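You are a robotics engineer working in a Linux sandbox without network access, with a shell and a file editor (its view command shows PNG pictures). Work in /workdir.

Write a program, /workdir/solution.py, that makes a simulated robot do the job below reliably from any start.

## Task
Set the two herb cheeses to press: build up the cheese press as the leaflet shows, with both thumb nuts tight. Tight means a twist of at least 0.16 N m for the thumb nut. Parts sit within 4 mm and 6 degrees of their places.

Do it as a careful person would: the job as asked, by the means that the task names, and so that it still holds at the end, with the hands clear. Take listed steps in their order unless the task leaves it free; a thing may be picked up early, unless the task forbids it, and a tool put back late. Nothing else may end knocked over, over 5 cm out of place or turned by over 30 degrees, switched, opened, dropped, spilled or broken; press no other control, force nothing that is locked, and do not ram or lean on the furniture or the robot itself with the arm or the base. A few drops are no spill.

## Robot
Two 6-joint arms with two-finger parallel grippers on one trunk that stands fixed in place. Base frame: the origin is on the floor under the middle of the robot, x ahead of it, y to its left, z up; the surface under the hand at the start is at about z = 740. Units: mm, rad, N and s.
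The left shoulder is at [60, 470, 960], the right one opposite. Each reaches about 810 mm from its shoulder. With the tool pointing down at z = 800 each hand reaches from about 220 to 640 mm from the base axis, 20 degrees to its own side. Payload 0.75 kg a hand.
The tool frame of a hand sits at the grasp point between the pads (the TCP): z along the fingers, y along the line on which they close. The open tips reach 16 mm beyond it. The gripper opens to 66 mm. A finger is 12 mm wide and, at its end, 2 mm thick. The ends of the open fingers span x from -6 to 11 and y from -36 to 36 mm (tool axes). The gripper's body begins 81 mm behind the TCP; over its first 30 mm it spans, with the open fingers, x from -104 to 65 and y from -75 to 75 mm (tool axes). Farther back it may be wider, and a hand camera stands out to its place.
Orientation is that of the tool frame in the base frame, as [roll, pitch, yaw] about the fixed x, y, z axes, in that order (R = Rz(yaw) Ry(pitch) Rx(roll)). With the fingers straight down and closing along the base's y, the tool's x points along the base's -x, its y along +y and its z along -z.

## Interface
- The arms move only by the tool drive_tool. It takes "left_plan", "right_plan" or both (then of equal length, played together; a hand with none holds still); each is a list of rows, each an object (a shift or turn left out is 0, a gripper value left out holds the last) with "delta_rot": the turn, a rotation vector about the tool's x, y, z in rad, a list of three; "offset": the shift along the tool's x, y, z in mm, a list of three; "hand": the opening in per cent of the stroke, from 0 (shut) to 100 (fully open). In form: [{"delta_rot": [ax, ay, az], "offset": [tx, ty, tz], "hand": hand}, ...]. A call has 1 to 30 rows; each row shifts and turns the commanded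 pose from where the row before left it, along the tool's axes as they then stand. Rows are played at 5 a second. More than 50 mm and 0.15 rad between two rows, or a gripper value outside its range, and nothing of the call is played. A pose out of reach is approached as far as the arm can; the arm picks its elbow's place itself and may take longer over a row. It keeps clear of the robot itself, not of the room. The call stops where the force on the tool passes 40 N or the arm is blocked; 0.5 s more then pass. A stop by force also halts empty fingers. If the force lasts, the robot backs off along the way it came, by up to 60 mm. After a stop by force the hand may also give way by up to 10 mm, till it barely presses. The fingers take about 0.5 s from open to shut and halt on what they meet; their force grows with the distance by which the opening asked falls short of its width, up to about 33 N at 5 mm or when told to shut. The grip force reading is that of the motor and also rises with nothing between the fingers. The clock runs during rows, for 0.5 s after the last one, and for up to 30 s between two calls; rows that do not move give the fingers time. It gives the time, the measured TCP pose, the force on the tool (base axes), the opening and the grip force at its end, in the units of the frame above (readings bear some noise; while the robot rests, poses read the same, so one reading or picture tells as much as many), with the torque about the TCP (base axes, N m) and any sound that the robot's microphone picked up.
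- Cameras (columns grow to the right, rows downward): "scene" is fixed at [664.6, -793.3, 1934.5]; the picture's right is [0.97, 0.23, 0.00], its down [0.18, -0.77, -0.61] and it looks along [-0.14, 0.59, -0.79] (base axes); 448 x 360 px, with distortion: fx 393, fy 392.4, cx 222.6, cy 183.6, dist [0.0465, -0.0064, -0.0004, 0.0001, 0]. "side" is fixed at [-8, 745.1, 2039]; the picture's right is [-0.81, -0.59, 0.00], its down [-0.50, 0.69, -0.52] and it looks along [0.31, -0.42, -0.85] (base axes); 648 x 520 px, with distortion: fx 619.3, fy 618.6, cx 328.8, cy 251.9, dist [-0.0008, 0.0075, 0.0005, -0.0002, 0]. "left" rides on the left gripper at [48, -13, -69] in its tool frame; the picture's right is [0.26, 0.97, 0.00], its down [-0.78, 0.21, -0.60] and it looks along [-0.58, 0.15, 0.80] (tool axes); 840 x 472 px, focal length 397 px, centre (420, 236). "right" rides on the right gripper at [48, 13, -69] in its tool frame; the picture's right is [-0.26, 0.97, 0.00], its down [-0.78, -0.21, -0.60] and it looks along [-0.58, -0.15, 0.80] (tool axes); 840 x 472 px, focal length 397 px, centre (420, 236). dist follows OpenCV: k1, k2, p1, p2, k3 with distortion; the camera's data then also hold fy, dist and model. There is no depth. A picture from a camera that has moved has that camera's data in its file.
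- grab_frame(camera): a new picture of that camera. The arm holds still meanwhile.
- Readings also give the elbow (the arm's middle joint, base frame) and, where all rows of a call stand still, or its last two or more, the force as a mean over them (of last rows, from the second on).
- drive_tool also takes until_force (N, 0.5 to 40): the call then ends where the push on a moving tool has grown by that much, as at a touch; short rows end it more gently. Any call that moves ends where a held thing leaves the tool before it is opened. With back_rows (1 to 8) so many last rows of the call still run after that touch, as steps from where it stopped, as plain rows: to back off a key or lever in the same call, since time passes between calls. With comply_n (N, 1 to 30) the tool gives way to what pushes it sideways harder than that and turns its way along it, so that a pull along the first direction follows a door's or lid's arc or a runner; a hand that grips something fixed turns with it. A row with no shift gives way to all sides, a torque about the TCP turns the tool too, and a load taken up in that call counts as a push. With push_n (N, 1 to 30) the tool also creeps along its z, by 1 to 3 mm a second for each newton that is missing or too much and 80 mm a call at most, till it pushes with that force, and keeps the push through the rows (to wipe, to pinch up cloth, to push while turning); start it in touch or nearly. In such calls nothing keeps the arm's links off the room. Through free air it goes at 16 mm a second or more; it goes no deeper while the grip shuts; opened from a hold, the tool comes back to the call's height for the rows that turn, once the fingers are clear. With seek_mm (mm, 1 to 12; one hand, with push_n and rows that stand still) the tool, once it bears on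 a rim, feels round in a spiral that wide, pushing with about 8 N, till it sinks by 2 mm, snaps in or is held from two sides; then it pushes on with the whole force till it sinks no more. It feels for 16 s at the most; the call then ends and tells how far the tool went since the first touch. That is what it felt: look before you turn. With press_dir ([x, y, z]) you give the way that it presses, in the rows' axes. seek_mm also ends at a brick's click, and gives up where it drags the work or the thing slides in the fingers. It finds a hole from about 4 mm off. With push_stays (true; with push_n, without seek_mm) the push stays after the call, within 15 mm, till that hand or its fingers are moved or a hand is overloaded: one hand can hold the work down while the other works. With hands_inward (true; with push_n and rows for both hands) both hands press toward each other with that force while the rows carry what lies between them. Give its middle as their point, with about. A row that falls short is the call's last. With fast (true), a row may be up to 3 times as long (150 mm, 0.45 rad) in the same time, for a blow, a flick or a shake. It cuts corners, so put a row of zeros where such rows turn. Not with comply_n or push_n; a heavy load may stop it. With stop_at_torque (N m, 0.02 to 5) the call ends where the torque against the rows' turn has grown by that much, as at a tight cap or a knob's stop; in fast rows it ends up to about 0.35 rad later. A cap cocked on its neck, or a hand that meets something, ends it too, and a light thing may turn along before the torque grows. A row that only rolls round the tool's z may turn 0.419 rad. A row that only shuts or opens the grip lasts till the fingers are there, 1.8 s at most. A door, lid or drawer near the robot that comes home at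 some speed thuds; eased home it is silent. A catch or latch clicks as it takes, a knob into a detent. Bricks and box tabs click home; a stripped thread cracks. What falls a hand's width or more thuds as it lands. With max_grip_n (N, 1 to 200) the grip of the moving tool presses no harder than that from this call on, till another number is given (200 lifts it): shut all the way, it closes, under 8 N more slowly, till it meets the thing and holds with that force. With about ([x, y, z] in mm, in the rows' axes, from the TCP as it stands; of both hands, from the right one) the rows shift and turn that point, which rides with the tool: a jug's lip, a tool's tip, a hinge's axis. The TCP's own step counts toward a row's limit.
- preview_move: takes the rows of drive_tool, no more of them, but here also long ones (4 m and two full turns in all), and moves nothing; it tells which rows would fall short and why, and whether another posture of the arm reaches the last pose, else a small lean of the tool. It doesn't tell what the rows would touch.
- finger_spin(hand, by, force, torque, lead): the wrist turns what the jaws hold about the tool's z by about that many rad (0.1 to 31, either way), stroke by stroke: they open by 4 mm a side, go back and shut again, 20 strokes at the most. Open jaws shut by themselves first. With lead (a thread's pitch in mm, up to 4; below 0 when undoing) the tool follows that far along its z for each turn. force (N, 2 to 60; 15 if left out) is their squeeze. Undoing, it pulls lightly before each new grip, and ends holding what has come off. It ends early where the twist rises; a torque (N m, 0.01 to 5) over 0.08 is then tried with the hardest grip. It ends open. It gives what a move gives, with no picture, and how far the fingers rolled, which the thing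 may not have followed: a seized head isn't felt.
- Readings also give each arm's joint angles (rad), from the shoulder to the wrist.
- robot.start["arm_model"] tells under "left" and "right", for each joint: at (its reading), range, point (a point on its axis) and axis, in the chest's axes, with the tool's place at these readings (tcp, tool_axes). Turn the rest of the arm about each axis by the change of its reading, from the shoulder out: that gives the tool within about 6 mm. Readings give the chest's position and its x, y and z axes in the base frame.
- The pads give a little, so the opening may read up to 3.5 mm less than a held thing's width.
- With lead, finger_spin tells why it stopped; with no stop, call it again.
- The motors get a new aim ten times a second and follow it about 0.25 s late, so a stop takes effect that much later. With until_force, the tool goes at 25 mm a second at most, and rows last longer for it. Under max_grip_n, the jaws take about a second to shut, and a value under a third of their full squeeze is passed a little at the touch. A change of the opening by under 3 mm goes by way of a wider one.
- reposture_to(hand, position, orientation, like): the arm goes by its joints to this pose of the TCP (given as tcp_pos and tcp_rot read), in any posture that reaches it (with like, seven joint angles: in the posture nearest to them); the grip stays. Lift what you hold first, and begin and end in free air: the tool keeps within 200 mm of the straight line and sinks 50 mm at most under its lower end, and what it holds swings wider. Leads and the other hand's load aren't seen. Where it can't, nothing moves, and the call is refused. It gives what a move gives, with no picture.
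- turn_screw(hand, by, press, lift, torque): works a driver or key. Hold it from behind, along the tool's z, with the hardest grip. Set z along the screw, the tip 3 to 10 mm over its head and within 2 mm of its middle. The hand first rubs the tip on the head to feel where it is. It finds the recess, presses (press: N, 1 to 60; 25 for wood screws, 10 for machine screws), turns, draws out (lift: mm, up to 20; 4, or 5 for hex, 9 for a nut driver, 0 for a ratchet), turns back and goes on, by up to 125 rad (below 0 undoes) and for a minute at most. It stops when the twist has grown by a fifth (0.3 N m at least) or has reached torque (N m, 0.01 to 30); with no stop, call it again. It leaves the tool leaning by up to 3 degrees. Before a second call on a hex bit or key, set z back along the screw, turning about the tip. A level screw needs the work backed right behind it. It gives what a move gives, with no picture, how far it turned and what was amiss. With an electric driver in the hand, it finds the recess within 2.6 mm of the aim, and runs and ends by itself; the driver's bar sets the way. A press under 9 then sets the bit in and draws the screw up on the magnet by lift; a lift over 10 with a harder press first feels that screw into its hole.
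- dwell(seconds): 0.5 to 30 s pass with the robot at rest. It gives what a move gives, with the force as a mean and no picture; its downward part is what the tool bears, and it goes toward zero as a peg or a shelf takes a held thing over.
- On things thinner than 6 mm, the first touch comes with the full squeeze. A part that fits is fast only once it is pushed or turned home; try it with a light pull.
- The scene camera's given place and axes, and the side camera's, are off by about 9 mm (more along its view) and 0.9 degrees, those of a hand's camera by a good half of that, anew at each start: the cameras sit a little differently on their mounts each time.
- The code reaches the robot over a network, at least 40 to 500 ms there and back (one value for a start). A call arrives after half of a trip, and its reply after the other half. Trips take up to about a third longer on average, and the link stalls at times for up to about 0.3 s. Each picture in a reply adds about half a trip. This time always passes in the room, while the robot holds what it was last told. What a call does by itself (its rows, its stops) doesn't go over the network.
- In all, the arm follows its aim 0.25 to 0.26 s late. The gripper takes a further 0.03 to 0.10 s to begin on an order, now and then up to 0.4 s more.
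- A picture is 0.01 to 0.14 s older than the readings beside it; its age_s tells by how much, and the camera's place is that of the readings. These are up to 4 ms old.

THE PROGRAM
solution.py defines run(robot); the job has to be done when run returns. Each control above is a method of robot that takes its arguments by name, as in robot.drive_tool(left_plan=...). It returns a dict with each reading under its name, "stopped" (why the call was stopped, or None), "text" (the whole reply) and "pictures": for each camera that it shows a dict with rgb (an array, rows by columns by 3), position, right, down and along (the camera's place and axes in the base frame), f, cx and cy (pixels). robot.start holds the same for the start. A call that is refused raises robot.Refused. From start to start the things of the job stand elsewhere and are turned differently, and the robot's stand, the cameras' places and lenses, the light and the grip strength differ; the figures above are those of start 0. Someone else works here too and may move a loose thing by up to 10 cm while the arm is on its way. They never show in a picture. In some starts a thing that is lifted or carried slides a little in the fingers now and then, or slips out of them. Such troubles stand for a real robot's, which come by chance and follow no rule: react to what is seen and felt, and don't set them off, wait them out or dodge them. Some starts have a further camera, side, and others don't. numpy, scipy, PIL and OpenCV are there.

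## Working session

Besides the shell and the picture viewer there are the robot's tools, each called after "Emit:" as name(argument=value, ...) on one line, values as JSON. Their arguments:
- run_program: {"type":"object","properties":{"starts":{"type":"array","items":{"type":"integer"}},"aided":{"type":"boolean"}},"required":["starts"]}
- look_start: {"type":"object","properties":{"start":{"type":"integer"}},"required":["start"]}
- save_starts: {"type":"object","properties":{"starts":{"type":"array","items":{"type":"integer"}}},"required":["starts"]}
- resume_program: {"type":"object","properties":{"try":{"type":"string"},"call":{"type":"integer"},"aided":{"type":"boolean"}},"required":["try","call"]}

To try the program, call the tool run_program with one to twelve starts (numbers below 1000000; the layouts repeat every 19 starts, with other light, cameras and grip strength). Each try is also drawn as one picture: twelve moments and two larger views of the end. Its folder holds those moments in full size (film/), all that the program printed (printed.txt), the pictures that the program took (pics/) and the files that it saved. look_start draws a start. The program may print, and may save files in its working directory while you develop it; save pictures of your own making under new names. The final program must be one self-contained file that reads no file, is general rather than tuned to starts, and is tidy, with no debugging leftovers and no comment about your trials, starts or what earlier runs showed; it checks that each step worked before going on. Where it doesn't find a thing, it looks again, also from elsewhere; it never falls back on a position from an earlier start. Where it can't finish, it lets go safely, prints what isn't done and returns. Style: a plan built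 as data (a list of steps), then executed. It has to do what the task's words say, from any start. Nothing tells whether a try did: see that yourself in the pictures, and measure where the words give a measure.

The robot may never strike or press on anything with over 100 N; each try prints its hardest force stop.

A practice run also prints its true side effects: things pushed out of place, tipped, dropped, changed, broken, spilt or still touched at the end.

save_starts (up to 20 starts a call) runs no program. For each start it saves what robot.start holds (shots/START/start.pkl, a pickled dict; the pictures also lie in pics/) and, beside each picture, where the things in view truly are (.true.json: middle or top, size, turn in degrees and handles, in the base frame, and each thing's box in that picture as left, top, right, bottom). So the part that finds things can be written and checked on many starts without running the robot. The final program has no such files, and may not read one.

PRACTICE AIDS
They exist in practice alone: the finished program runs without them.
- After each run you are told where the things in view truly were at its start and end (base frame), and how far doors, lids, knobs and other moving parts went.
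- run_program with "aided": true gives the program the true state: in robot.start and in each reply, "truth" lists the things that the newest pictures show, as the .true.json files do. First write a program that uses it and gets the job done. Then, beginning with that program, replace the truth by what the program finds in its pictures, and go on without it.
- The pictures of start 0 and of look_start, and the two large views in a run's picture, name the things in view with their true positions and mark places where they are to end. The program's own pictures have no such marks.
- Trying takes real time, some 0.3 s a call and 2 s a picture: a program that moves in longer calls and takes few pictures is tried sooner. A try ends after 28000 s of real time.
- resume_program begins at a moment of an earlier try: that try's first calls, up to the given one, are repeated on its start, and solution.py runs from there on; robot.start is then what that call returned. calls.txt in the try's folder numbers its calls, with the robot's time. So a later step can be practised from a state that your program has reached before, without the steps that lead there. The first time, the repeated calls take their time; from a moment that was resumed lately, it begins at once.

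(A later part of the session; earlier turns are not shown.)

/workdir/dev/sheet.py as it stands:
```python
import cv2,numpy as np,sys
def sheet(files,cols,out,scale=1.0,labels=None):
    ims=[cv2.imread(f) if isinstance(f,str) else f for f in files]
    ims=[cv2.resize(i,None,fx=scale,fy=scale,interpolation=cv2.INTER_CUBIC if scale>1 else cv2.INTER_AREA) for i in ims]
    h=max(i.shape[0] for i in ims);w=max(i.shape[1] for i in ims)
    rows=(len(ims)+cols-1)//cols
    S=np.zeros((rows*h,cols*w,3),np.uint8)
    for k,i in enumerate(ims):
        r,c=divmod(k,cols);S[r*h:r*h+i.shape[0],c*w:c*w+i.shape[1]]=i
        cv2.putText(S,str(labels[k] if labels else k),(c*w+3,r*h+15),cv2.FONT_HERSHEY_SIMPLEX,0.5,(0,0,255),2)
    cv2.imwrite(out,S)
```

View /workdir/start0/pics/000_side.png

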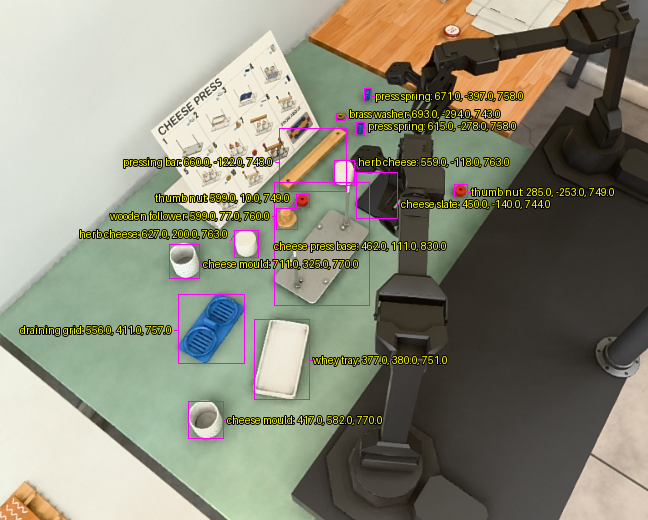

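```bash
cd /workdir; ls view runs/005_start0/pics | head -120; cat shots/0/pics/000_scene.true.json | head -60; cat dev/t4.py; cat dev/t6.py
```

```text
runs/005_start0/pics:
000_left.json
000_left.png
000_right.json
000_right.png
000_scene.json
000_scene.png
000_side.json
000_side.png
004_left.json
004_left.png
008_left.json
008_left.png
011_left.json
011_left.png
015_left.json
015_left.png
019_left.json
019_left.png
022_left.json
022_left.png
026_left.json
026_left.png
029_left.json
029_left.png
034_left.json
034_left.png
038_left.json
038_left.png
041_left.json
041_left.png
045_left.json
045_left.png
049_left.json
049_left.png
052_left.json
052_left.png
056_left.json
056_left.png
059_left.json
059_left.png
063_left.json
063_left.png
066_left.json
066_left.png
071_right.json
071_right.png
075_right.json
075_right.png
078_right.json
078_right.png
083_right.json
083_right.png
086_right.json
086_right.png
090_right.json
090_right.png
095_right.json
095_right.png
098_right.json
098_right.png
102_right.json
102_right.png
105_right.json
105_right.png
109_right.json
109_right.png
112_right.json
112_right.png
116_right.json
116_right.png
119_right.json
119_right.png
122_right.json
122_right.png

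view:
a.png
b.png
c.png
{"time_s": 0.0, "things": [{"name": "cheese press base", "centre": [462.0, 111.0, 830.0], "size": [250.0, 120.0, 181.0], "yaw": -88.0, "tilt": 0, "foot_top_z": [740.0, 921.0], "box": [207, 133, 249, 215]}, {"name": "whey tray", "centre": [377.0, 380.0, 751.0], "size": [170.0, 90.0, 22.0], "yaw": 116.0, "tilt": 0, "foot_top_z": [740.0, 762.0], "box": [208, 117, 237, 150]}, {"name": "draining grid", "centre": [556.0, 411.0, 757.0], "size": [160.0, 80.0, 34.0], "yaw": -84.0, "tilt": 0, "foot_top_z": [740.0, 774.0], "box": [255, 121, 275, 150]}, {"name": "pressing bar", "centre": [660.0, -122.0, 748.0], "size": [244.0, 32.0, 16.0], "yaw": -93.0, "tilt": 0, "foot_top_z": [740.0, 756.0], "box": [259, 217, 283, 284]}, {"name": "cheese mould", "centre": [711.0, 325.0, 770.0], "size": [60.0, 60.0, 60.0], "yaw": -90.0, "tilt": 0, "foot_top_z": [740.0, 800.0], "box": [292, 140, 309, 162]}, {"name": "herb cheese", "centre": [627.0, 200.0, 763.0], "size": [51.0, 51.0, 46.0], "yaw": -71.0, "tilt": 0, "foot_top_z": [740.0, 786.0], "box": [268, 164, 282, 180]}, {"name": "wooden follower", "centre": [449.0, -313.0, 760.0], "size": [52.0, 52.0, 40.0], "yaw": -93.0, "tilt": 0, "foot_top_z": [740.0, 780.0], "box": [188, 280, 205, 297]}, {"name": "press spring", "centre": [671.0, -397.0, 758.0], "size": [18.0, 18.0, 36.0], "yaw": -148.0, "tilt": 0, "foot_top_z": [740.0, 776.0], "box": [259, 324, 266, 334]}, {"name": "cheese mould", "centre": [417.0, 582.0, 770.0], "size": [60.0, 60.0, 60.0], "yaw": 97.0, "tilt": 0, "foot_top_z": [740.0, 800.0], "box": [233, 90, 247, 109]}, {"name": "herb cheese", "centre": [559.0, -118.0, 763.0], "size": [51.0, 51.0, 46.0], "yaw": 107.0, "tilt": 0, "foot_top_z": [740.0, 786.0], "box": [235, 229, 250, 249]}, {"name": "wooden follower",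 "centre": [599.0, 77.0, 760.0], "size": [52.0, 52.0, 40.0], "yaw": 92.0, "tilt": 0, "foot_top_z": [740.0, 780.0], "box": [255, 191, 270, 205]}, {"name": "press spring", "centre": [615.0, -278.0, 758.0], "size": [18.0, 18.0, 36.0], "yaw": 55.0, "tilt": 0, "foot_top_z": [740.0, 776.0], "box": [247, 282, 254, 292]}, {"name": "brass washer", "centre": [693.0, -294.0, 743.0], "size": [24.0, 24.0, 6.0], "yaw": -138.0, "tilt": 0, "foot_top_z": [740.0, 746.0], "box": [270, 295, 278, 302]}, {"name": "thumb nut", "centre": [599.0, 10.0, 749.0], "size": [32.0, 32.0, 18.0], "yaw": -102.0, "tilt": 0, "foot_top_z": [740.0, 758.0], "box": [255, 208, 264, 217]}, {"name": "thumb nut", "centre": [285.0, -253.0, 749.0], "size": [32.0, 32.0, 18.0], "yaw": 118.0, "tilt": 0, "foot_top_z": [740.0, 758.0], "box": [149, 256, 159, 266]}, {"name": "cheese slate", "centre": [450.0, -140.0, 744.0], "size": [160.0, 75.0, 8.0], "yaw": -90.0, "tilt": 0, "foot_top_z": [740.0, 748.0], "box": [194, 220, 225, 265]}]}from vis0 import *
from sheet import sheet
from scipy.optimize import least_squares
import glob
# nominal mount
def mount(h):
    s=1 if h=='right' else -1
    p=np.array([48,13*s,-69.]);a=-p/np.linalg.norm(p);r=np.cross([0,0,1],a);r/=np.linalg.norm(r)
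    if r[1]<0:r=-r
    return p,np.c_[r,np.cross(a,r),a]
for h in SH: print(mount(h)[1].T,np.degrees(Rot.from_matrix(mount(h)[1]).as_rotvec()))
MR={'left':rv(np.radians([-31.13,-23.9,72.39])),'right':rv(np.radians([-25.68,-33.25,100.75]))}
for h in SH: print(MR[h].T)
# silhouettes
def corners(rgb):
    g=cv2.GaussianBlur(rgb.astype(np.float32),(0,0),0.7).max(2)
    return g
V=[]
for s in (0,4,11):
    L=pickle.load(open(f'../runs/007_start{s}/log.pkl','rb'))
    for h in SH:
        A=[l for l in L if l['cam']==h]
        V+=[((s,h),l['pic'],l['r'][h+'_opening']) for l in A[:3]+A[-4:-1]]
for s in range(19):
    d=pickle.load(open(f'../shots/{s}/start.pkl','rb'))
    for h in SH: V.append(((s,h),d['pictures'][h],d[h+'_opening']))
keys=sorted(set(v[0] for v in V))
def lines(g,o):
    x0,x1,xa,xb,T,t,zt,ya,y0,z0=g;out=[]
    for s in(1,-1):
        y=s*(o/2+y0)
        out+=[([x1,y+s*t,zt],[xb,y+s*T,-15]),([x0,y,zt+z0],[x1,y,zt]),([x0,y,zt+z0],[xa,y+s*ya,-15])]
    return np.array(out,float)
p,R=CAMP['left'],MR['left']
for u,y in [((280,124),-33),((279,164),-33),((557,194),33),((540,226),33),((108,471),-33),((590,471),33)]:
    d=R@[(u[0]-419.5)/397.1,(u[1]-235.5)/397.1,1];print(p+d*(y-p[1])/d[1])
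g=np.array([-2,8,-6,15,12.8,1.2,16.5,1.5,0,0]);X={k:np.zeros(6) for k in keys}
cams=[Cam(v[1]) for v in V]
tt=np.linspace(.08,.92,14)[:,None]
def pr(k,x,P):
    v=(P-CAMP[k[1]]-x[:3])@(rv(x[3:]/100)@MR[k[1]]);return v[...,:2]/v[...,2:]*397.1+[419.5,235.5]
for w in (40,20,10,5,3,2):
    obs=[]
    for (k,pic,o),c in zip(V,cams):
        E=pr(k,X[k],lines(g,o));U=[];I=[]
        lg=np.log(c.img.max(2)+10)
        cen=[E[:3].mean((0,1)),E[3:].mean((0,1))]
        for i,(a,b) in enumerate(E):
            u=a+(b-a)*tt;n=np.array([(b-a)[1],-(b-a)[0]]);n/=np.linalg.norm(n);n*=np.sign(n@(u.mean(0)-cen[i//3]))
            u=u[(u[:,0]>5)&(u[:,0]<834)&(u[:,1]<466)]
            if o<55 and i%3==0: u=u[:6]
            if o<20 and i%3==2: u=u[:6]
            if not len(u):continue
            ww=min(w,o);t=np.arange(-ww-1,ww+1.01,.5,dtype=np.float32);G=(u[:,None]+n*t[:,None]).astype(np.float32)
            P=cv2.remap(c.img.max(2),G[...,0],G[...,1],cv2.INTER_LINEAR,borderMode=cv2.BORDER_REPLICATE)
            Dd=(P[:,2:]-P[:,:-2])*(P[:,:-2]<110);j=Dd[:,1:-1].argmax(1)+1;ii=np.arange(len(u));Dd=P[:,2:]-P[:,:-2]
            A,B,C=Dd[ii,j-1],Dd[ii,j],Dd[ii,j+1];d=t[1:-1][j]+.5*np.clip(.5*(A-C)/np.minimum(A-2*B+C,-1e-6),-1,1)
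            ok=B>8;U.append((u+n*d[:,None])[ok]);I.append(np.full(ok.sum(),i))
        obs.append((np.vstack(U),np.concatenate(I)))
    def res(z):
        g=z[:10];out=[]
        for (k,pic,o),(U,I) in zip(V,obs):
            j=keys.index(k);E=pr(k,z[10+6*j:16+6*j],lines(g,o));a,b=E[I,0],E[I,1];d=b-a
            out.append(((U-a)[:,0]*d[:,1]-(U-a)[:,1]*d[:,0])/np.linalg.norm(d,axis=1))
        return np.concatenate(out)
    z=np.r_[g,np.concatenate([X[k] for k in keys])]
    Pi=np.r_[[1/100]*9,4,np.tile([1/9]*3+[1/.55**2]*3,len(keys))];z0=np.r_[-2,8,-6,15,12.8,1.2,16,1.5,0,0,np.zeros(6*len(keys))]
    for it in range(3):
        r=res(z);J=np.zeros((len(r),len(z)));own=np.concatenate([np.full(len(U),keys.index(v[0])) for v,(U,I) in zip(V,obs)])
        for i in range(10): e=z.copy();e[i]+=.01;J[:,i]=(res(e)-r)/.01
        for i in range(6):
            e=z.copy();e[10+i::6]+=.01;J[np.arange(len(r)),10+6*own+i]=(res(e)-r)/.01
        s=max(w/4,.5);wt=1/(1+(r/s)**2)/s**2*.2
        z=z+np.linalg.solve(J.T@(J*wt[:,None])+np.diag(Pi),-J.T@(wt*r)+Pi*(z0-z))
    g=z[:10]
    for j,k in enumerate(keys):X[k]=z[10+6*j:16+6*j]
    print(w,g,np.median(abs(r)))
A=np.array([X[k] for k in keys]);print(A.mean(0),A.std(0))
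for k in keys[:12]:print(k,X[k])
I=[]
for (k,pic,o) in V[2:6]+V[8:12]:
    im=(255*(pic['rgb'][...,::-1]/255.)**0.6).astype(np.uint8).copy()
    for a,b in pr(k,X[k],lines(g,o)): cv2.line(im,tuple(a.round().astype(int).tolist()),tuple(b.round().astype(int).tolist()),(255,0,255),1)
    I.append(im)
sheet(I,3,'../view/a.png',0.7)
pickle.dump((g,X),open('fing.pkl','wb'))
from lib0 import *
from scipy.optimize import least_squares
G,O,C=pickle.load(open('ba.pkl','rb'))
I=[0,1,3,4,5,6]
def lever(q):
    a=q[1]+q[3];e=59.55*np.cos(q[1])+300*np.sin(q[1]);f=300*np.sin(a)
    z=Ry(a)@Rz(q[4])@Ry(q[5])[:,2]
    return e/300,f/300,z[0],z
def model(h,c,x):
    q=np.array(c['r'][h+'_joint angles']);dq=np.zeros(7);dq[I]=np.radians(x[:6]);e,f,w,z=lever(q)
    dq[1]+=np.radians(x[6]*(e+.6*f+.1*w));dq[3]+=np.radians(x[7]*(f+.3*w));dq[5]+=np.radians(x[8]*w)
    qc=ik(h,*c['cmd'][h]); qr=ik(h,*pose(c['r'],h))
    if qc is not None and qr is not None: dq[I]+=x[15:21]*(qc-qr)[I]
    p0,R0=fk(h,q);p1,R1=fk(h,q+dq);p,R=pose(c['r'],h)
    p=p+p1-p0;R=R1@R0.T@R
    return p+R@(c['mp']+x[9:12]),R@rv(np.radians(x[12:15]))@c['mR']
for s in(0,4,11):
 for h in SH:
  V=[c for c in C if (c['s'],c['h'])==(s,h)]
  def err(c,x):
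    p,R=model(h,c,x);return np.r_[p-c['p'],Rot.from_matrix(R@c['R'].T).as_rotvec()]
  for name,pr in[('off',[3]*6+[1e-3]*3+[2]*3+[.5]*3+[1e-4]*6),('sag',[3]*6+[1]*3+[2]*3+[.5]*3+[1e-4]*6),('lash',[3]*6+[1]*3+[2]*3+[.5]*3+[.5]*6)]:
    Ls=[np.linalg.cholesky(np.linalg.inv(np.linalg.inv(c['H']+1e-6*np.eye(6))+np.diag([.3**2]*3+[.001**2]*3))).T for c in V]
    f=lambda x:np.concatenate([L@err(c,x) for c,L in zip(V,Ls)]+[x/pr])
    r=least_squares(f,np.zeros(21),loss='cauchy',f_scale=2,x_scale=pr);E=np.array([err(c,r.x) for c in V if np.sqrt(np.diag(np.linalg.inv(c['H']+1e-6*np.eye(6))))[:3].max()<1])
    print(s,h,name,len(E),'cost %.0f'%r.cost,'mad',1.48*np.median(abs(E[:,:3]),0),np.degrees(1.48*np.median(abs(E[:,3:]),0)),'dq',r.x[:6],'sag',r.x[6:9],'m',r.x[9:15],r.x[15:] if name=='lash' else '')
```

```bash
cd /workdir/dev; python t6.py | grep off; python - <<'E'
import json,glob,numpy as np
for s in (11,4):
    T={}
    for f in glob.glob(f'/workdir/shots/{s}/pics/*.true.json'):
        for t in json.load(open(f))['things']: T[(t['name'],*t['centre'])]=t['yaw']
    for k in sorted(T): print(s,k,T[k],'L %.0f R %.0f'%(np.hypot(k[1]-60,k[2]-470),np.hypot(k[1]-60,k[2]+470)))
E
```

```text
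0 left off 45 cost 197 mad [0.48 0.61 0.8 ] [0.12 0.08 0.07] dq [-0.04  0.12 -0.24 -0.03  0.34  2.85] sag [-0. -0.  0.] m [ 0.28  0.21 -0.36  0.17 -0.01 -0.11] 
0 right off 20 cost 478 mad [0.74 1.51 1.15] [0.17 0.12 0.06] dq [ 1.13 -0.24  0.34 -2.38 -1.35 -3.12] sag [ 0.  0. -0.] m [ 2.66  0.5  -0.07  0.02 -0.23 -0.06] 
4 left off 24 cost 258 mad [1.09 0.97 0.74] [0.19 0.12 0.06] dq [ 2.11 -0.03  0.5  -4.49 -2.06  2.72] sag [ 0. -0.  0.] m [ 1.88 -2.32 -0.22 -0.28 -0.34  0.01] 
4 right off 26 cost 140 mad [0.51 0.28 0.51] [0.09 0.05 0.06] dq [ 0.88  0.5  -0.49 -2.65  0.62 -4.51] sag [-0.  0.  0.] m [ 0.46  1.36  0.15  0.3  -0.25 -0.18] 
11 left off 27 cost 116 mad [1.31 0.87 0.97] [0.13 0.09 0.04] dq [-1.57 -0.73  0.75  4.72 -1.04  0.44] sag [ 0. -0. -0.] m [ 2.4   0.38  1.02  0.06 -0.27 -0.06] 
11 right off 14 cost 349 mad [0.95 0.38 0.62] [0.07 0.11 0.06] dq [ 1.74  0.44 -0.5  -4.73  0.87 -1.56] sag [-0.  0.  0.] m [-0.96  1.03 -0.7   0.15  0.04 -0.09] 
11 ('brass washer', 279.0, -378.0, 743.0) -150.0 L 876 R 238
11 ('brass washer', 549.0, -463.0, 743.0) -7.0 L 1053 R 489
11 ('cheese mould', 462.0, 439.0, 770.0) 60.0 L 403 R 994
11 ('cheese mould', 585.0, 357.0, 770.0) 177.0 L 537 R 980
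11 ('cheese press base', 356.0, -46.0, 830.0) -87.0 L 595 R 517
11 ('draining grid', 583.0, 191.0, 757.0) 3.0 L 593 R 843
11 ('herb cheese', 550.0, -272.0, 763.0) 175.0 L 889 R 528
11 ('herb cheese', 658.0, -98.0, 763.0) 74.0 L 825 R 704
11 ('press spring', 348.0, -323.0, 758.0) 91.0 L 844 R 323
11 ('press spring', 471.0, -154.0, 758.0) 37.0 L 747 R 518
11 ('pressing bar', 655.0, -302.0, 748.0) 91.0 L 975 R 618
11 ('thumb nut', 530.0, -396.0, 749.0) 90.0 L 985 R 476
11 ('thumb nut', 532.0, -102.0, 749.0) -152.0 L 742 R 599
11 ('whey tray', 404.0, 235.0, 751.0) -96.0 L 417 R 784
11 ('wooden follower', 487.0, 16.0, 760.0) 140.0 L 623 R 647
11 ('wooden follower', 532.0, -544.0, 760.0) -180.0 L 1118 R 478
4 ('brass washer', 266.0, -438.0, 743.0) 133.0 L 931 R 208
4 ('brass washer', 580.0, -397.0, 743.0) 34.0 L 1011 R 525
4 ('cheese mould', 302.0, 299.0, 770.0) -37.0 L 296 R 806
4 ('cheese mould', 529.0, 483.0, 770.0) -165.0 L 469 R 1062
4 ('cheese press base', 461.0, -50.0, 830.0) 42.0 L 657 R 581
4 ('draining grid', 587.0, 190.0, 757.0) -105.0 L 597 R 845
4 ('herb cheese', 340.0, -380.0, 763.0) 57.0 L 895 R 294
4 ('herb cheese', 479.0, -425.0, 763.0) -29.0 L 988 R 421
4 ('press spring', 657.0, -49.0, 758.0) -71.0 L 791 R 731
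4 ('press spring', 697.0, -314.0, 758.0) -77.0 L 1010 R 656
4 ('pressing bar', 641.0, -417.0, 748.0) 91.0 L 1060 R 583
4 ('thumb nut', 311.0, -216.0, 749.0) 123.0 L 730 R 357
4 ('thumb nut', 656.0, -118.0, 749.0) -20.0 L 837 R 692
4 ('whey tray', 401.0, 191.0, 751.0) 178.0 L 441 R 744
4 ('wooden follower', 545.0, -235.0, 760.0) -83.0 L 856 R 539
4 ('wooden follower', 566.0, -313.0, 760.0) 93.0 L 932 R 530
```

```bash
cd /workdir/dev; python - <<'E'
from sheet import sheet
import glob
f=sorted(glob.glob('/workdir/runs/005_start0/pics/*_left.png'))[1:]
sheet([f[i] for i in (0,3,6,7,9,12)],2,'/workdir/view/a.png',0.9)
f=sorted(glob.glob('/workdir/runs/005_start0/pics/*_right.png'))[1:]
sheet([f[i] for i in (0,3,5,7,9,12)],2,'/workdir/view/b.png',0.9)
E
```

```text
(no output)
```

View /workdir/view/a.png

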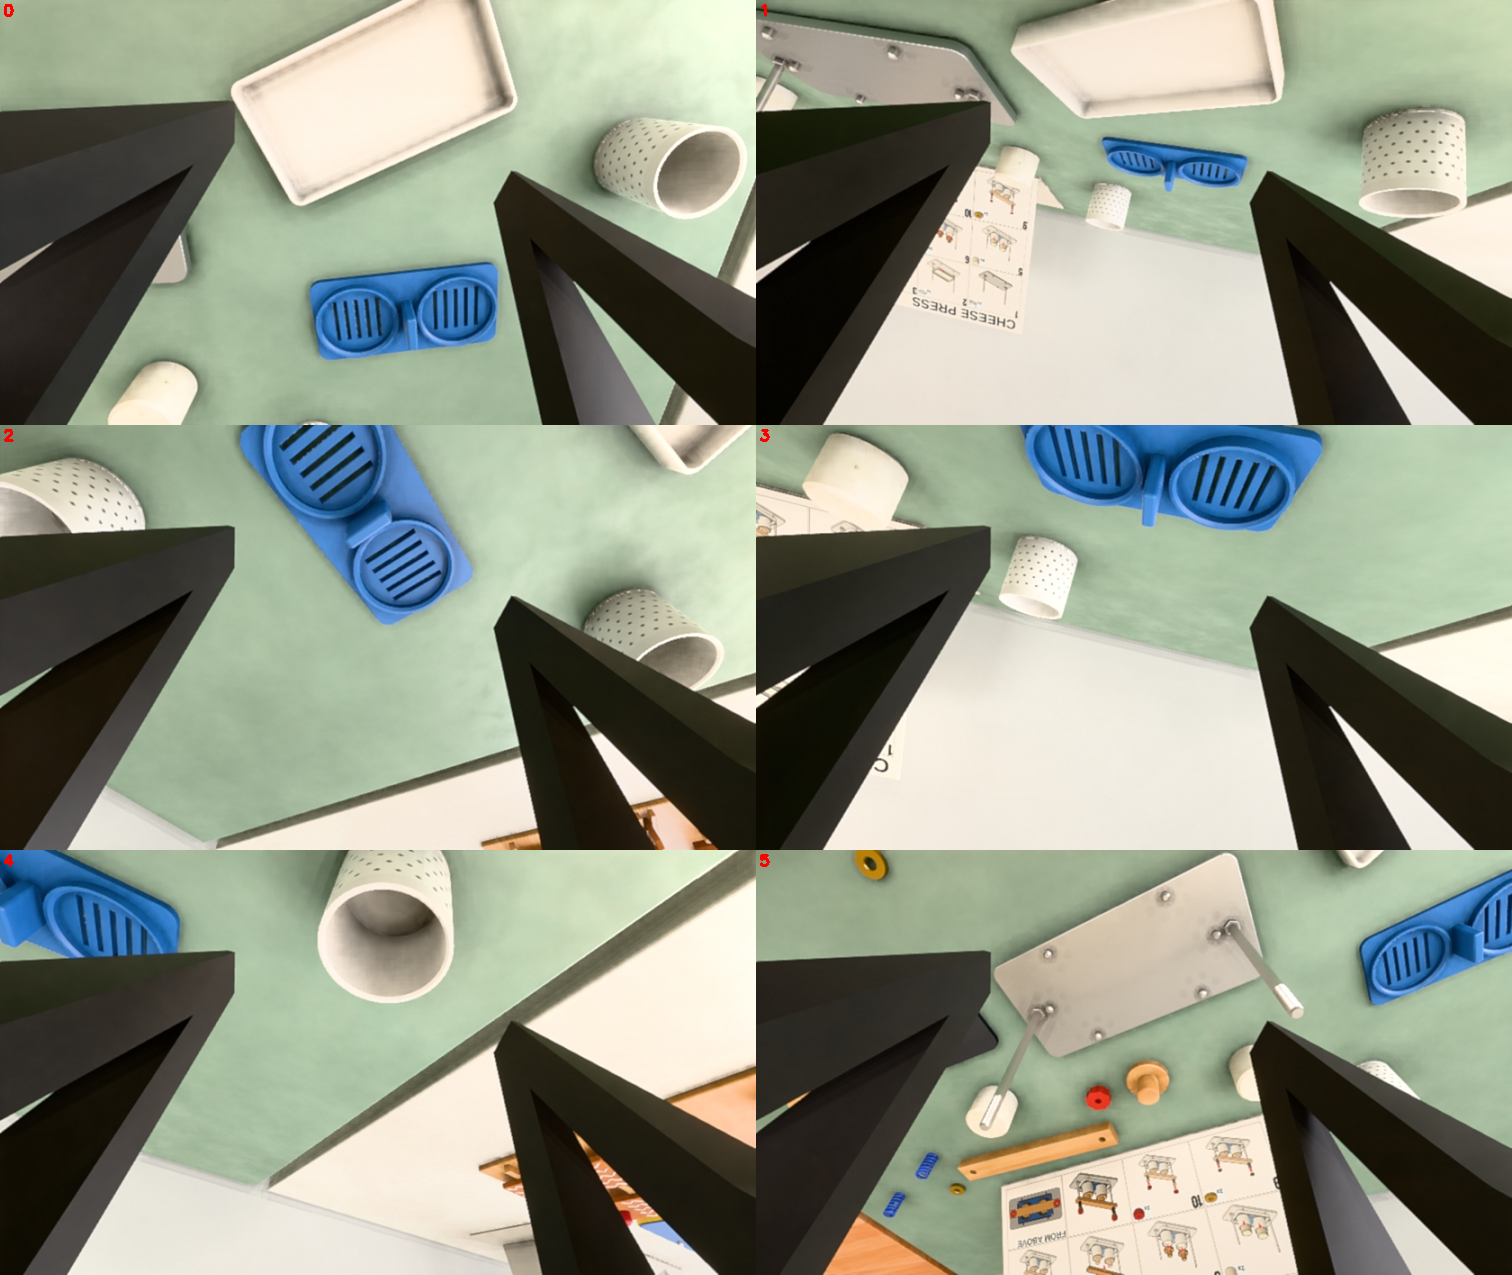

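View /workdir/view/b.png

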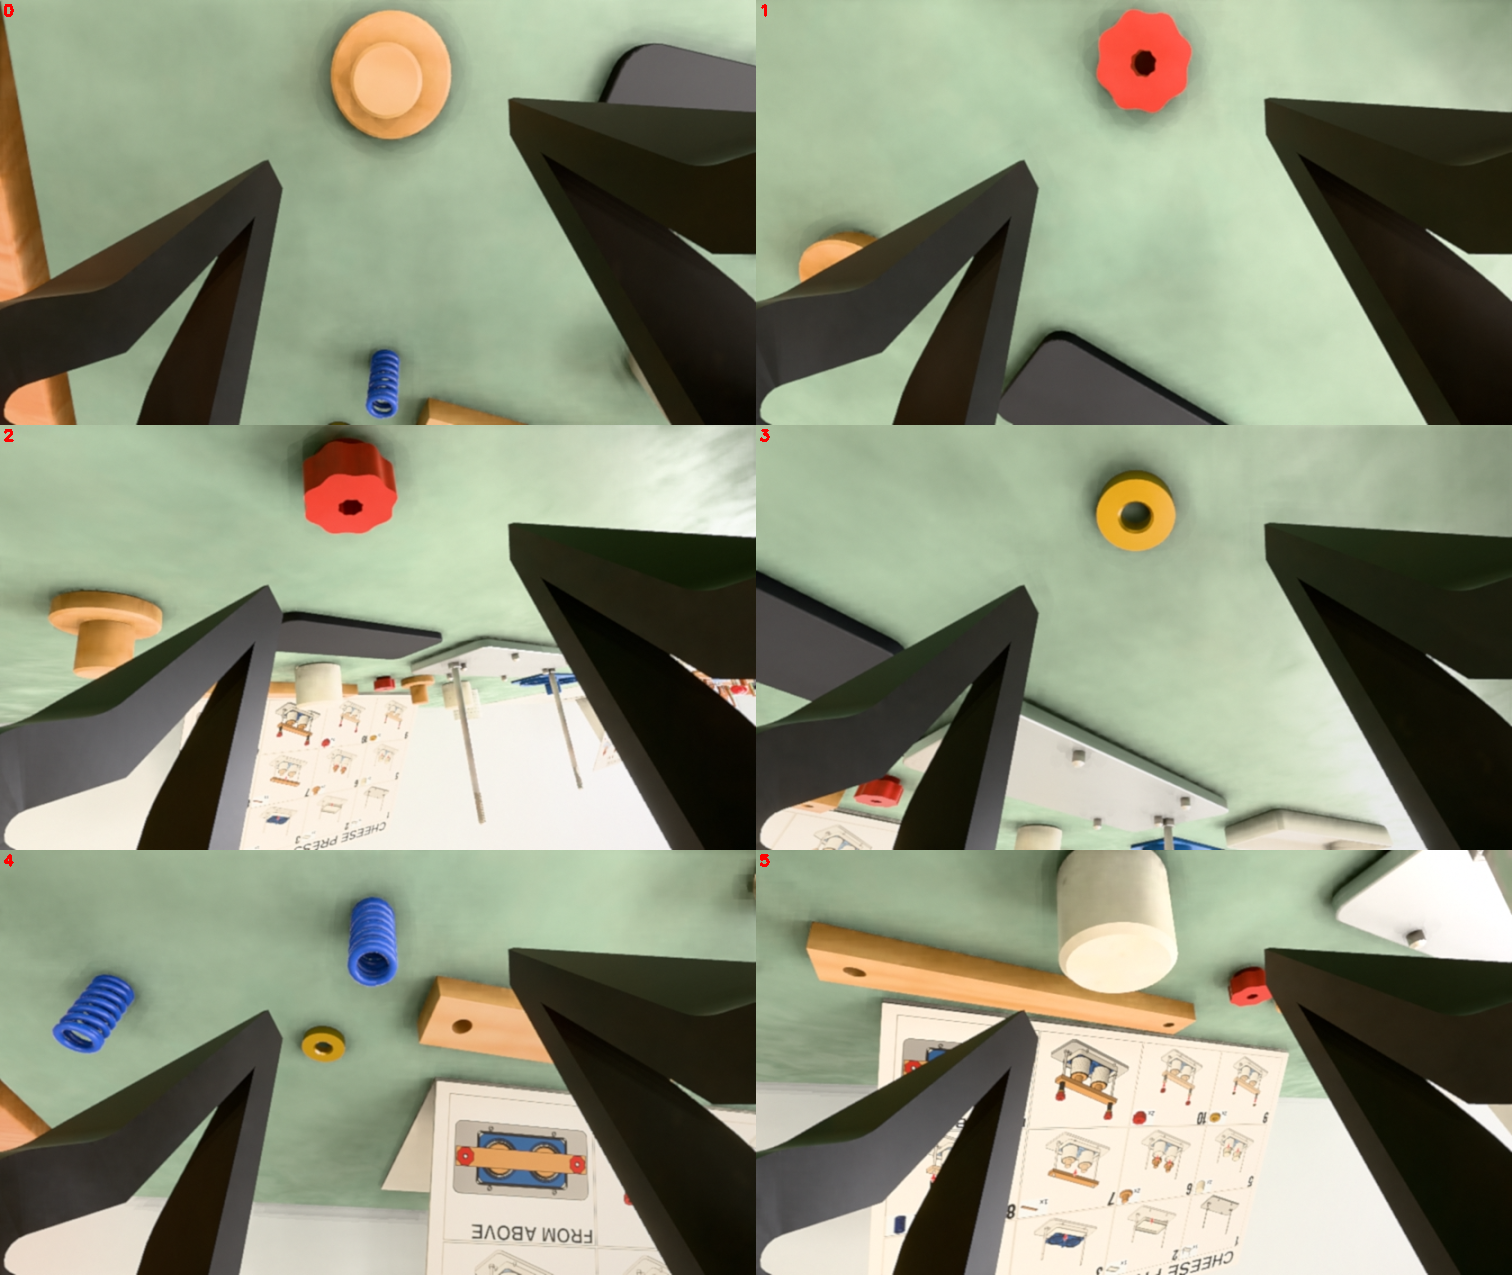

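```bash
cd /workdir/dev; cat > lib1.py <<'E'
import numpy as np, pickle
from scipy.spatial.transform import Rotation as Rot
np.set_printoptions(precision=2,suppress=True,linewidth=170)
inv=np.linalg.inv
def rv(v): return Rot.from_rotvec(v).as_matrix()
def Rz(a): return rv([0,0,a])
def Ry(a): return rv([0,a,0])
def Rx(a): return rv([a,0,0])
def T(p=(0,0,0),R=np.eye(3)):
    M=np.eye(4);M[:3,:3]=R;M[:3,3]=p;return M
def up(z): return T((0,0,z))
SH={'left':np.array([60,470,960.]),'right':np.array([60,-470,960.])}
SG={'left':-1,'right':1}
D=np.diag([-1.,1,-1])
def tool(yaw,pitch=0.): return Rz(yaw)@Ry(-pitch)@D
def fk(h,q):
    R=Rz(q[0])@Ry(q[1]);p=SH[h]+R@[59.55,0,300]
    R=R@Ry(q[2]);p=p+R@[0,0,300]
    R=R@Rz(q[3])@Ry(q[4])@Rz(q[5])
    return T(p+R@[0,0,199.7],R)
def ik(h,M):
    p,R=M[:3,3],M[:3,:3];w=p-R[:,2]*199.7-SH[h]
    a=np.arctan2(w[1],w[0]);r=np.hypot(w[0],w[1]);d=np.linalg.norm(w)
    L1=np.hypot(59.55,300);o=np.arctan2(59.55,300)
    c=(d*d-L1*L1-9e4)/(2*L1*300)
    if abs(c)>1: print('UNREACH',d)
    e=np.arccos(np.clip(c,-1,1))
    q1=np.arctan2(r,w[2])-np.arctan2(300*np.sin(e),L1+300*np.cos(e))-o
    M=(Rz(a)@Ry(q1+e+o)).T@R
    return np.array([a,q1,e+o,np.arctan2(M[1,2],M[0,2]),np.arccos(np.clip(M[2,2],-1,1)),np.arctan2(M[2,1],-M[2,0])])
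def rows(A,B,step=40,ang=0.12):
    w=Rot.from_matrix(A[:3,:3].T@B[:3,:3]).as_rotvec();d=B[:3,3]-A[:3,3]
    n=int(max(1,np.ceil(np.linalg.norm(d)/step),np.ceil(np.linalg.norm(w)/ang)))
    out=[];R=A[:3,:3]
    for i in range(n):
        out.append(dict(offset=(R.T@d/n).tolist(),delta_rot=(w/n).tolist()));R=R@rv(w/n)
    return out
DQ={(11,'left'):[-1.57,-.73,.75,4.72,-1.04,.44],(11,'right'):[1.74,.44,-.5,-4.73,.87,-1.56],
    (4,'left'):[2.11,-.03,.5,-4.49,-2.06,2.72],(4,'right'):[.88,.5,-.49,-2.65,.62,-4.51],
    (0,'left'):[-.04,.12,-.24,-.03,.34,2.85],(0,'right'):[1.13,-.24,.34,-2.38,-1.35,-3.12]}
class Bot:
    def __init__(s,robot,start):
        s.robot=robot;s.r=robot.start;s.log=[];s.n=0
        s.dq={h:np.radians(DQ[start,h])*[SG[h],1,1,SG[h],1,SG[h]] for h in SH}
        s.aim={h:s.read(h) for h in SH};s.lag={h:np.zeros(6) for h in SH};s.truth={}
    def read(s,h): return T(s.r[h+'_tcp_pos'],Rot.from_euler('xyz',s.r[h+'_tcp_rot']).as_matrix())
    def pose(s,h): return fk(h,ik(h,s.read(h))+s.dq[h])
    def call(s,h,L,**kw):
        while L:
            s.r=s.robot.drive_tool(**{h+'_plan':L[:30]},**kw);L=L[30:];s.n+=1
            if s.extra() or s.r['stopped']: s.aim[h]=s.read(h);print('STOP',s.r['stopped']);break
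    def extra(s):
        short=False
        for l in s.r['text'].split('\n'):
            k=l.split(':')[0]
            if not(k=='t' or k.startswith(('left_','right_','chest')) or 'joints allow' in k): print('   >>',l);short|='out of reach' in l
        return short
    def go(s,h,*Ms,hand=None,step=40,ang=.12,rest=0,fix=False,**kw):
        lag=ik(h,s.aim[h])-ik(h,s.read(h)) if fix is True else s.lag[h] if fix=='keep' else np.zeros(6)
        s.lag[h]=lag;L=[]
        for M in Ms:
            C=fk(h,ik(h,M)-s.dq[h]+lag);L+=rows(s.aim[h],C,step,ang);s.aim[h]=C
        if hand is not None: L[0]['hand']=hand/.66
        s.call(h,L+[{}]*rest,**kw)
    def err(s,h,M):
        P=s.pose(h);return np.r_[P[:3,3]-M[:3,3],np.degrees(Rot.from_matrix(P[:3,:3]@M[:3,:3].T).as_rotvec())]
    def glide(s,h,M,zs,v=True):
        for z in zs:
            s.go(h,up(z)@M,step=4,rest=1,fix=True)
            if v: print('    z%+.0f'%z,s.err(h,up(z)@M),s.r[h+'_ft_force'])
    def hand(s,h,o,**kw):
        s.call(h,[{'hand':o/.66},{},{}],**kw);print('  hand',s.r[h+'_opening'],s.r[h+'_grasp_force'])
    def grab(s,c,tag='',show=None):
        g=s.robot.grab_frame(camera=c)
        s.log.append(dict(cam=c,tag=tag,pic=g['pictures'][c],truth=g.get('truth'),r={k:v for k,v in s.r.items() if k not in('pictures','truth','text')}))
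        out=[]
        for t in g.get('truth') or []:
            if show and show in t['name']: print('  [%s]'%tag,t['name'],t['centre'],t['yaw'],t['tilt'],t['foot_top_z']);out.append(t)
        return out
    def save(s,n='log.pkl'): pickle.dump(s.log,open(n,'wb'))
GP=np.array([3,0,13.])
def grip(p,yaw,pitch=0.):
    R=tool(yaw,pitch);return T(np.array(p,float)-R@GP,R)
def obj(x,y,z,yaw=0): return T((x,y,z),Rz(np.radians(yaw)))
def az(h,p): return np.arctan2(p[1]-SH[h][1],p[0]-SH[h][0])
def high(M,z): return up(z-M[2,3])@M
E
cat > ../solution.py <<'E'
import sys
sys.path.insert(0,'/workdir/dev')
from lib1 import *
r=np.radians
def move(b,h,name,O,G,P,op,zs,zc=980,rel=None,force=200):
    print('==',name)
    A=O@G
    b.go(h,high(b.pose(h),zc),high(A,zc),up(60)@A,hand=op);b.grab(h,name+' above',name)
    b.go(h,up(25)@A,step=10);b.glide(h,A,[12,5,0],False);print('  at',b.err(h,A))
    b.hand(h,0,max_grip_n=force);b.grab(h,name+' shut',name)
    b.go(h,up(40)@A,step=10,rest=2);t=b.grab(h,name+' lifted',name);print('  pose',b.pose(h)[:3,3],'expect obj',(b.pose(h)@inv(G))[:3,3],b.r[h+'_opening'],b.r[h+'_ft_force'])
    B=P@G
    b.go(h,high(A,zc),high(B,zc),up(zs[0]+15)@B,step=30);b.glide(h,B,zs[:1]);b.grab(h,name+' hover',name);print('  expect obj',(b.pose(h)@inv(G))[:3,3])
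    b.glide(h,B,zs[1:]);b.grab(h,name+' down',name);b.grab('side',name+' down')
    b.hand(h,rel or op);b.go(h,high(B,zc),step=20);b.grab(h,name+' after',name)
def run(robot):
    b=Bot(robot,11);h='left'
    b.go('right',T([250,-520,1000],tool(0.)))
    B=obj(356,-46,740,-87)
    move(b,h,'tray',obj(404,235,740,-96),grip((-20,43.5,6),0),B@up(13),30,[40,25,15,10,5,0,-3],zc=1000)
    move(b,h,'grid',obj(583,191,740,3),grip((0,0,18),r(-90)),B@up(16)@obj(0,0,0,180),30,[50,35,25,15,5,0,-3],zc=1000) if False else None
    move(b,h,'grid',obj(583,191,740,3),grip((0,0,18),r(90)),B@up(16),30,[50,35,25,15,5,0,-3],zc=1000)
    b.save()
E
python - <<'E'
import sys
sys.path.insert(0,'/workdir/dev')
from lib1 import *
r=np.radians
B=obj(356,-46,740,-87)
for O,G,P in [(obj(404,235,740,-96),grip((-20,43.5,6),0),B@up(13)),(obj(583,191,740,3),grip((0,0,18),r(90)),B@up(16)),(obj(583,191,740,3),grip((0,0,18),r(90),.3),B@up(16))]:
    for M in (O@G,high(O@G,1000),high(P@G,1000),P@G): print(ik('left',M))
E
```

```text
[-0.52  0.65  1.67  0.    0.82  1.16]
[-0.52  0.31  1.35  0.    1.48  1.16]
UNREACH 647.1707011368625
[-0.97  1.    0.2   0.    1.95  0.55]
[-0.97  1.23  0.44  0.    1.47  0.55]
[-0.49  1.14  0.63  0.    1.37 -2.11]
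UNREACH 637.9648532075498
[-0.49  0.99  0.2   0.    1.96 -2.11]
UNREACH 642.6107872835594
[-1.05  0.99  0.2   0.    1.95 -1.1 ]
[-1.05  1.16  0.54  0.    1.44 -1.1 ]
UNREACH 625.8486950626033
[-0.57  1.37  0.2   0.25  1.75 -2.17]
UNREACH 667.0397028144044
[-0.57  1.02  0.2   0.28  2.09 -2.08]
UNREACH 615.2273955971999
[-1.14  0.99  0.2   0.29  1.83 -1.1 ]
[-1.14  1.    0.88  0.3   1.16 -1.31]
```

```bash
cd /workdir/dev; cat > ../solution.py <<'E'
import sys
sys.path.insert(0,'/workdir/dev')
from lib1 import *
r=np.radians
def run(robot):
    b=Bot(robot,11);h='right'
    b.go('left',T([250,520,1000],tool(0.)))
    B=obj(356,-46,740,-87);rod=(B@[105,0,181,1])[:3];print(rod)
    A=grip((530,-396,740+5),r(90)+r(-67.5))
    b.go(h,high(b.pose(h),960),high(A,960),up(70)@A,hand=50);b.grab(h,'above','nut')
    b.go(h,up(25)@A,step=10);b.glide(h,A,[12,5,0])
    b.hand(h,0);b.grab(h,'shut','nut')
    b.go(h,up(40)@A,step=10,rest=2);b.grab(h,'lifted','nut');print((b.pose(h)@[*GP,1])[:3])
    P=grip(rod+[0,0,5],az(h,rod))
    b.go(h,high(A,990),high(P,990),up(55)@P,step=30);b.glide(h,P,[45,40]);b.grab(h,'hover','nut');print((b.pose(h)@[*GP,1])[:3])
    b.glide(h,P,[25,15,10,7,5,3]);b.grab(h,'near','nut');print((b.pose(h)@[*GP,1])[:3])
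    for z in (1,-1,-3,-5,-7):
        b.go(h,up(z)@P,fix='keep',rest=1);print(z,b.err(h,P),b.r[h+'_ft_force'])
    b.grab(h,'on','nut');print('CALLS',b.n)
    for k in range(4):
        b.r=robot.finger_spin(hand=h,by=6.28,force=15,torque=0.2,lead=1.25);b.extra();print(b.r['stopped'],b.err(h,P),b.r[h+'_ft_torque'],b.r['t'])
        b.grab(h,'spun','nut')
    b.save()
E
```

```text
(no output)
```

Emit:
run_program(starts=[11], aided=true)

```text
start 11: the program ran to its end; ended at 161 s after 36 calls; force stops 0; side effects: none; picture: runs/011_start11/film.png
truly, at the start (base frame, mm): cheese press base middle [356.0, -46.0, 830.0], turned -87.0 degrees; whey tray middle [404.0, 235.0, 751.0], turned -96.0 degrees; draining grid middle [583.0, 191.0, 757.0], turned 3.0 degrees; pressing bar middle [655.0, -302.0, 748.0], turned 91.0 degrees; cheese mould middle [585.0, 357.0, 770.0], turned 177.0 degrees; herb cheese middle [658.0, -98.0, 763.0], turned 74.0 degrees; wooden follower middle [487.0, 16.0, 760.0], turned 140.0 degrees; press spring middle [348.0, -323.0, 758.0], turned 91.0 degrees; brass washer middle [279.0, -378.0, 743.0], turned -150.0 degrees; cheese mould middle [462.0, 439.0, 770.0], turned 60.0 degrees; herb cheese middle [550.0, -272.0, 763.0], turned 175.0 degrees; wooden follower middle [532.0, -544.0, 760.0], turned -180.0 degrees; press spring middle [471.0, -154.0, 758.0], turned 37.0 degrees; brass washer middle [549.0, -463.0, 743.0], turned -7.0 degrees; thumb nut middle [532.0, -102.0, 749.0], turned -152.0 degrees; thumb nut middle [530.0, -396.0, 749.0], turned 90.0 degrees
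truly, at the end (base frame, mm): cheese press base middle [356.0, -46.0, 830.0], turned -87.0 degrees; whey tray middle [404.0, 235.0, 751.0], turned -96.0 degrees; draining grid middle [583.0, 191.0, 757.0], turned 3.0 degrees; pressing bar middle [655.0, -302.0, 748.0], turned 91.0 degrees; cheese mould middle [585.0, 357.0, 770.0], turned 177.0 degrees; herb cheese middle [658.0, -98.0, 763.0], turned 74.0 degrees; wooden follower middle [487.0, 16.0, 760.0], turned 140.0 degrees; press spring middle [348.0, -323.0, 758.0], turned 91.0 degrees; brass washer middle [279.0, -378.0, 743.0], turned -150.0 degrees; cheese mould middle [462.0, 439.0, 770.0], turned 60.0 degrees; herb cheese middle [550.0, -272.0, 763.0], turned 175.0 degrees; wooden follower middle [532.0, -544.0, 760.0], turned -180.0 degrees; press spring middle [471.0, -154.0, 758.0], turned 37.0 degrees; brass washer middle [549.0, -463.0, 743.0], turned -7.0 degrees; thumb nut middle [532.0, -102.0, 749.0], turned -152.0 degrees; thumb nut middle [361.0, -152.0, 768.0], turned -27.0 degrees
mb nut [366.0, -149.0, 970.0] 114.0 1 [961.0, 980.0]
[ 362.76 -151.31  965.7 ]
    z+25 [-0.53 -0.64  1.    0.03  0.01 -0.3 ] [-0.4, -0.3, -0.1]
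    z+15 [ 0.12  1.07 -0.53  0.06  0.03 -0.21] [-0.1, -0.4, 0.9]
    z+10 [-0.85 -0.1  -1.15 -0.31  0.02  0.14] [-0.6, -0.9, 0.2]
    z+7 [-0.88  0.2   0.52 -0.22  0.11  0.16] [0.8, -0.2, 1.7]
    z+5 [-0.85  1.23  0.57 -0.01  0.07  0.09] [0.5, 0.2, 1.2]
    z+3 [-0.98  1.05 -0.53 -0.01  0.09  0.24] [-0.1, 0.9, 1.6]
  [near] thumb nut [532.0, -102.0, 749.0] -152.0 0 [740.0, 758.0]
  [near] thumb nut [364.0, -148.0, 933.0] 115.0 1 [924.0, 942.0]
[ 360.5  -149.82  928.47]
1 [-1.01  0.87  0.26  0.    0.09  0.16] [0.1, -0.2, 1.2]
-1 [-0.83  0.89 -0.74  0.09  0.01  0.18] [0.2, 0.2, 6.4]
-3 [-0.73  1.09 -0.84  0.09  0.01  0.18] [-0.5, -0.2, 7.2]
-5 [-0.18  1.73 -1.27  0.33 -0.15  0.21] [-0.7, -0.9, 6.5]
-7 [ 0.6   3.11 -3.32  0.87 -0.5   0.24] [1.0, 1.5, 7.2]
  [on] thumb nut [532.0, -102.0, 749.0] -152.0 0 [740.0, 758.0]
  [on] thumb nut [365.0, -145.0, 928.0] 119.0 17 [913.0, 943.0]
CALLS 22
   >> heard: thud
   >> fingers rolled: 2.618
   >> strokes: 2
   >> stopped: the grip shut on nothing
the grip shut on nothing [-3.63 -0.88 -9.95 -0.29  0.9  30.34] [-0.01, -0.03, 0.03] 62.6
  [spun] thumb nut [532.0, -102.0, 749.0] -152.0 0 [740.0, 758.0]
  [spun] thumb nut [361.0, -151.0, 768.0] -27.0 0 [759.0, 777.0]
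   >> fingers rolled: 3.718
   >> strokes: 4
   >> stopped: it turns too hard, or the strokes slip, at about 0.15 N m
it turns too hard, or the strokes slip, at about 0.15 N m [ -4.55  -3.42 -14.51  -0.45   0.38 -22.7 ] [-0.03, 0.01, -0.02] 93.2
  [spun] thumb nut [532.0, -102.0, 749.0] -152.0 0 [740.0, 758.0]
  [spun] thumb nut [361.0, -151.0, 768.0] -27.0 0 [759.0, 777.0]
   >> fingers rolled: 5.55
   >> strokes: 5
   >> stopped: it turns too hard, or the strokes slip, at about 0.17 N m
it turns too hard, or the strokes slip, at about 0.17 N m [ -5.31  -3.5  -19.34  -1.09   0.4  -30.7 ] [-0.04, 0.04, -0.06] 128.6
  [spun] thumb nut [532.0, -102.0, 749.0] -152.0 0 [740.0, 758.0]
  [spun] thumb nut [362.0, -151.0, 768.0] -27.0 0 [759.0, 777.0]
   >> fingers rolled: 2.217
   >> strokes: 4
   >> stopped: it turns too hard, or the strokes slip, at about 0.14 N m
it turns too hard, or the strokes slip, at about 0.14 N m [ -4.38  -4.09 -21.58  -0.86   0.68  -9.67] [-0.05, 0.06, -0.1] 160.5
  [spun] thumb nut [532.0, -102.0, 749.0] -152.0 0 [740.0, 758.0]
  [spun] thumb nut [361.0, -152.0, 768.0] -27.0 0 [759.0, 777.0]
```

```bash
cd /workdir/dev; head -30 ../runs/011_start11/printed.txt; python - <<'E'
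from sheet import sheet
import glob
f=sorted(glob.glob('/workdir/runs/011_start11/pics/*_right.png'))[1:]
sheet(f[:8],2,'/workdir/view/a.png',0.8)
E
```

```text
[ 361.5  -150.86  921.  ]
  [above] thumb nut [532.0, -102.0, 749.0] -152.0 0 [740.0, 758.0]
  [above] thumb nut [530.0, -396.0, 749.0] 90.0 0 [740.0, 758.0]
    z+12 [-0.74  0.45 -1.88  0.21  0.25  0.04] [0.3, 0.3, 0.6]
    z+5 [ 0.26  0.17  0.82  0.17 -0.21 -0.18] [1.6, 0.3, 1.5]
    z+0 [-1.59 -0.86 -1.01 -0.18  0.32 -0.17] [-0.2, -0.4, 1.5]
  hand 30.7 22.2
  [shut] thumb nut [532.0, -102.0, 749.0] -152.0 0 [740.0, 758.0]
  [shut] thumb nut [530.0, -396.0, 749.0] 90.0 0 [740.0, 758.0]
  [lifted] thumb nut [532.0, -102.0, 749.0] -152.0 0 [740.0, 758.0]
  [lifted] thumb nut [526.0, -393.0, 780.0] 90.0 1 [770.0, 789.0]
[ 523.37 -394.67  774.19]
    z+45 [ 3.07  0.93  5.9   0.56 -0.6   0.09] [1.1, 1.0, 1.1]
    z+40 [ 1.25 -0.49 -0.29  0.11 -0.13 -0.37] [0.6, 0.6, 1.7]
  [hover] thumb nut [532.0, -102.0, 749.0] -152.0 0 [740.0, 758.0]
  [hover] thumb nut [366.0, -149.0, 970.0] 114.0 1 [961.0, 980.0]
[ 362.76 -151.31  965.7 ]
    z+25 [-0.53 -0.64  1.    0.03  0.01 -0.3 ] [-0.4, -0.3, -0.1]
    z+15 [ 0.12  1.07 -0.53  0.06  0.03 -0.21] [-0.1, -0.4, 0.9]
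    z+10 [-0.85 -0.1  -1.15 -0.31  0.02  0.14] [-0.6, -0.9, 0.2]
    z+7 [-0.88  0.2   0.52 -0.22  0.11  0.16] [0.8, -0.2, 1.7]
    z+5 [-0.85  1.23  0.57 -0.01  0.07  0.09] [0.5, 0.2, 1.2]
    z+3 [-0.98  1.05 -0.53 -0.01  0.09  0.24] [-0.1, 0.9, 1.6]
  [near] thumb nut [532.0, -102.0, 749.0] -152.0 0 [740.0, 758.0]
  [near] thumb nut [364.0, -148.0, 933.0] 115.0 1 [924.0, 942.0]
[ 360.5  -149.82  928.47]
1 [-1.01  0.87  0.26  0.    0.09  0.16] [0.1, -0.2, 1.2]
-1 [-0.83  0.89 -0.74  0.09  0.01  0.18] [0.2, 0.2, 6.4]
-3 [-0.73  1.09 -0.84  0.09  0.01  0.18] [-0.5, -0.2, 7.2]
-5 [-0.18  1.73 -1.27  0.33 -0.15  0.21] [-0.7, -0.9, 6.5]
```

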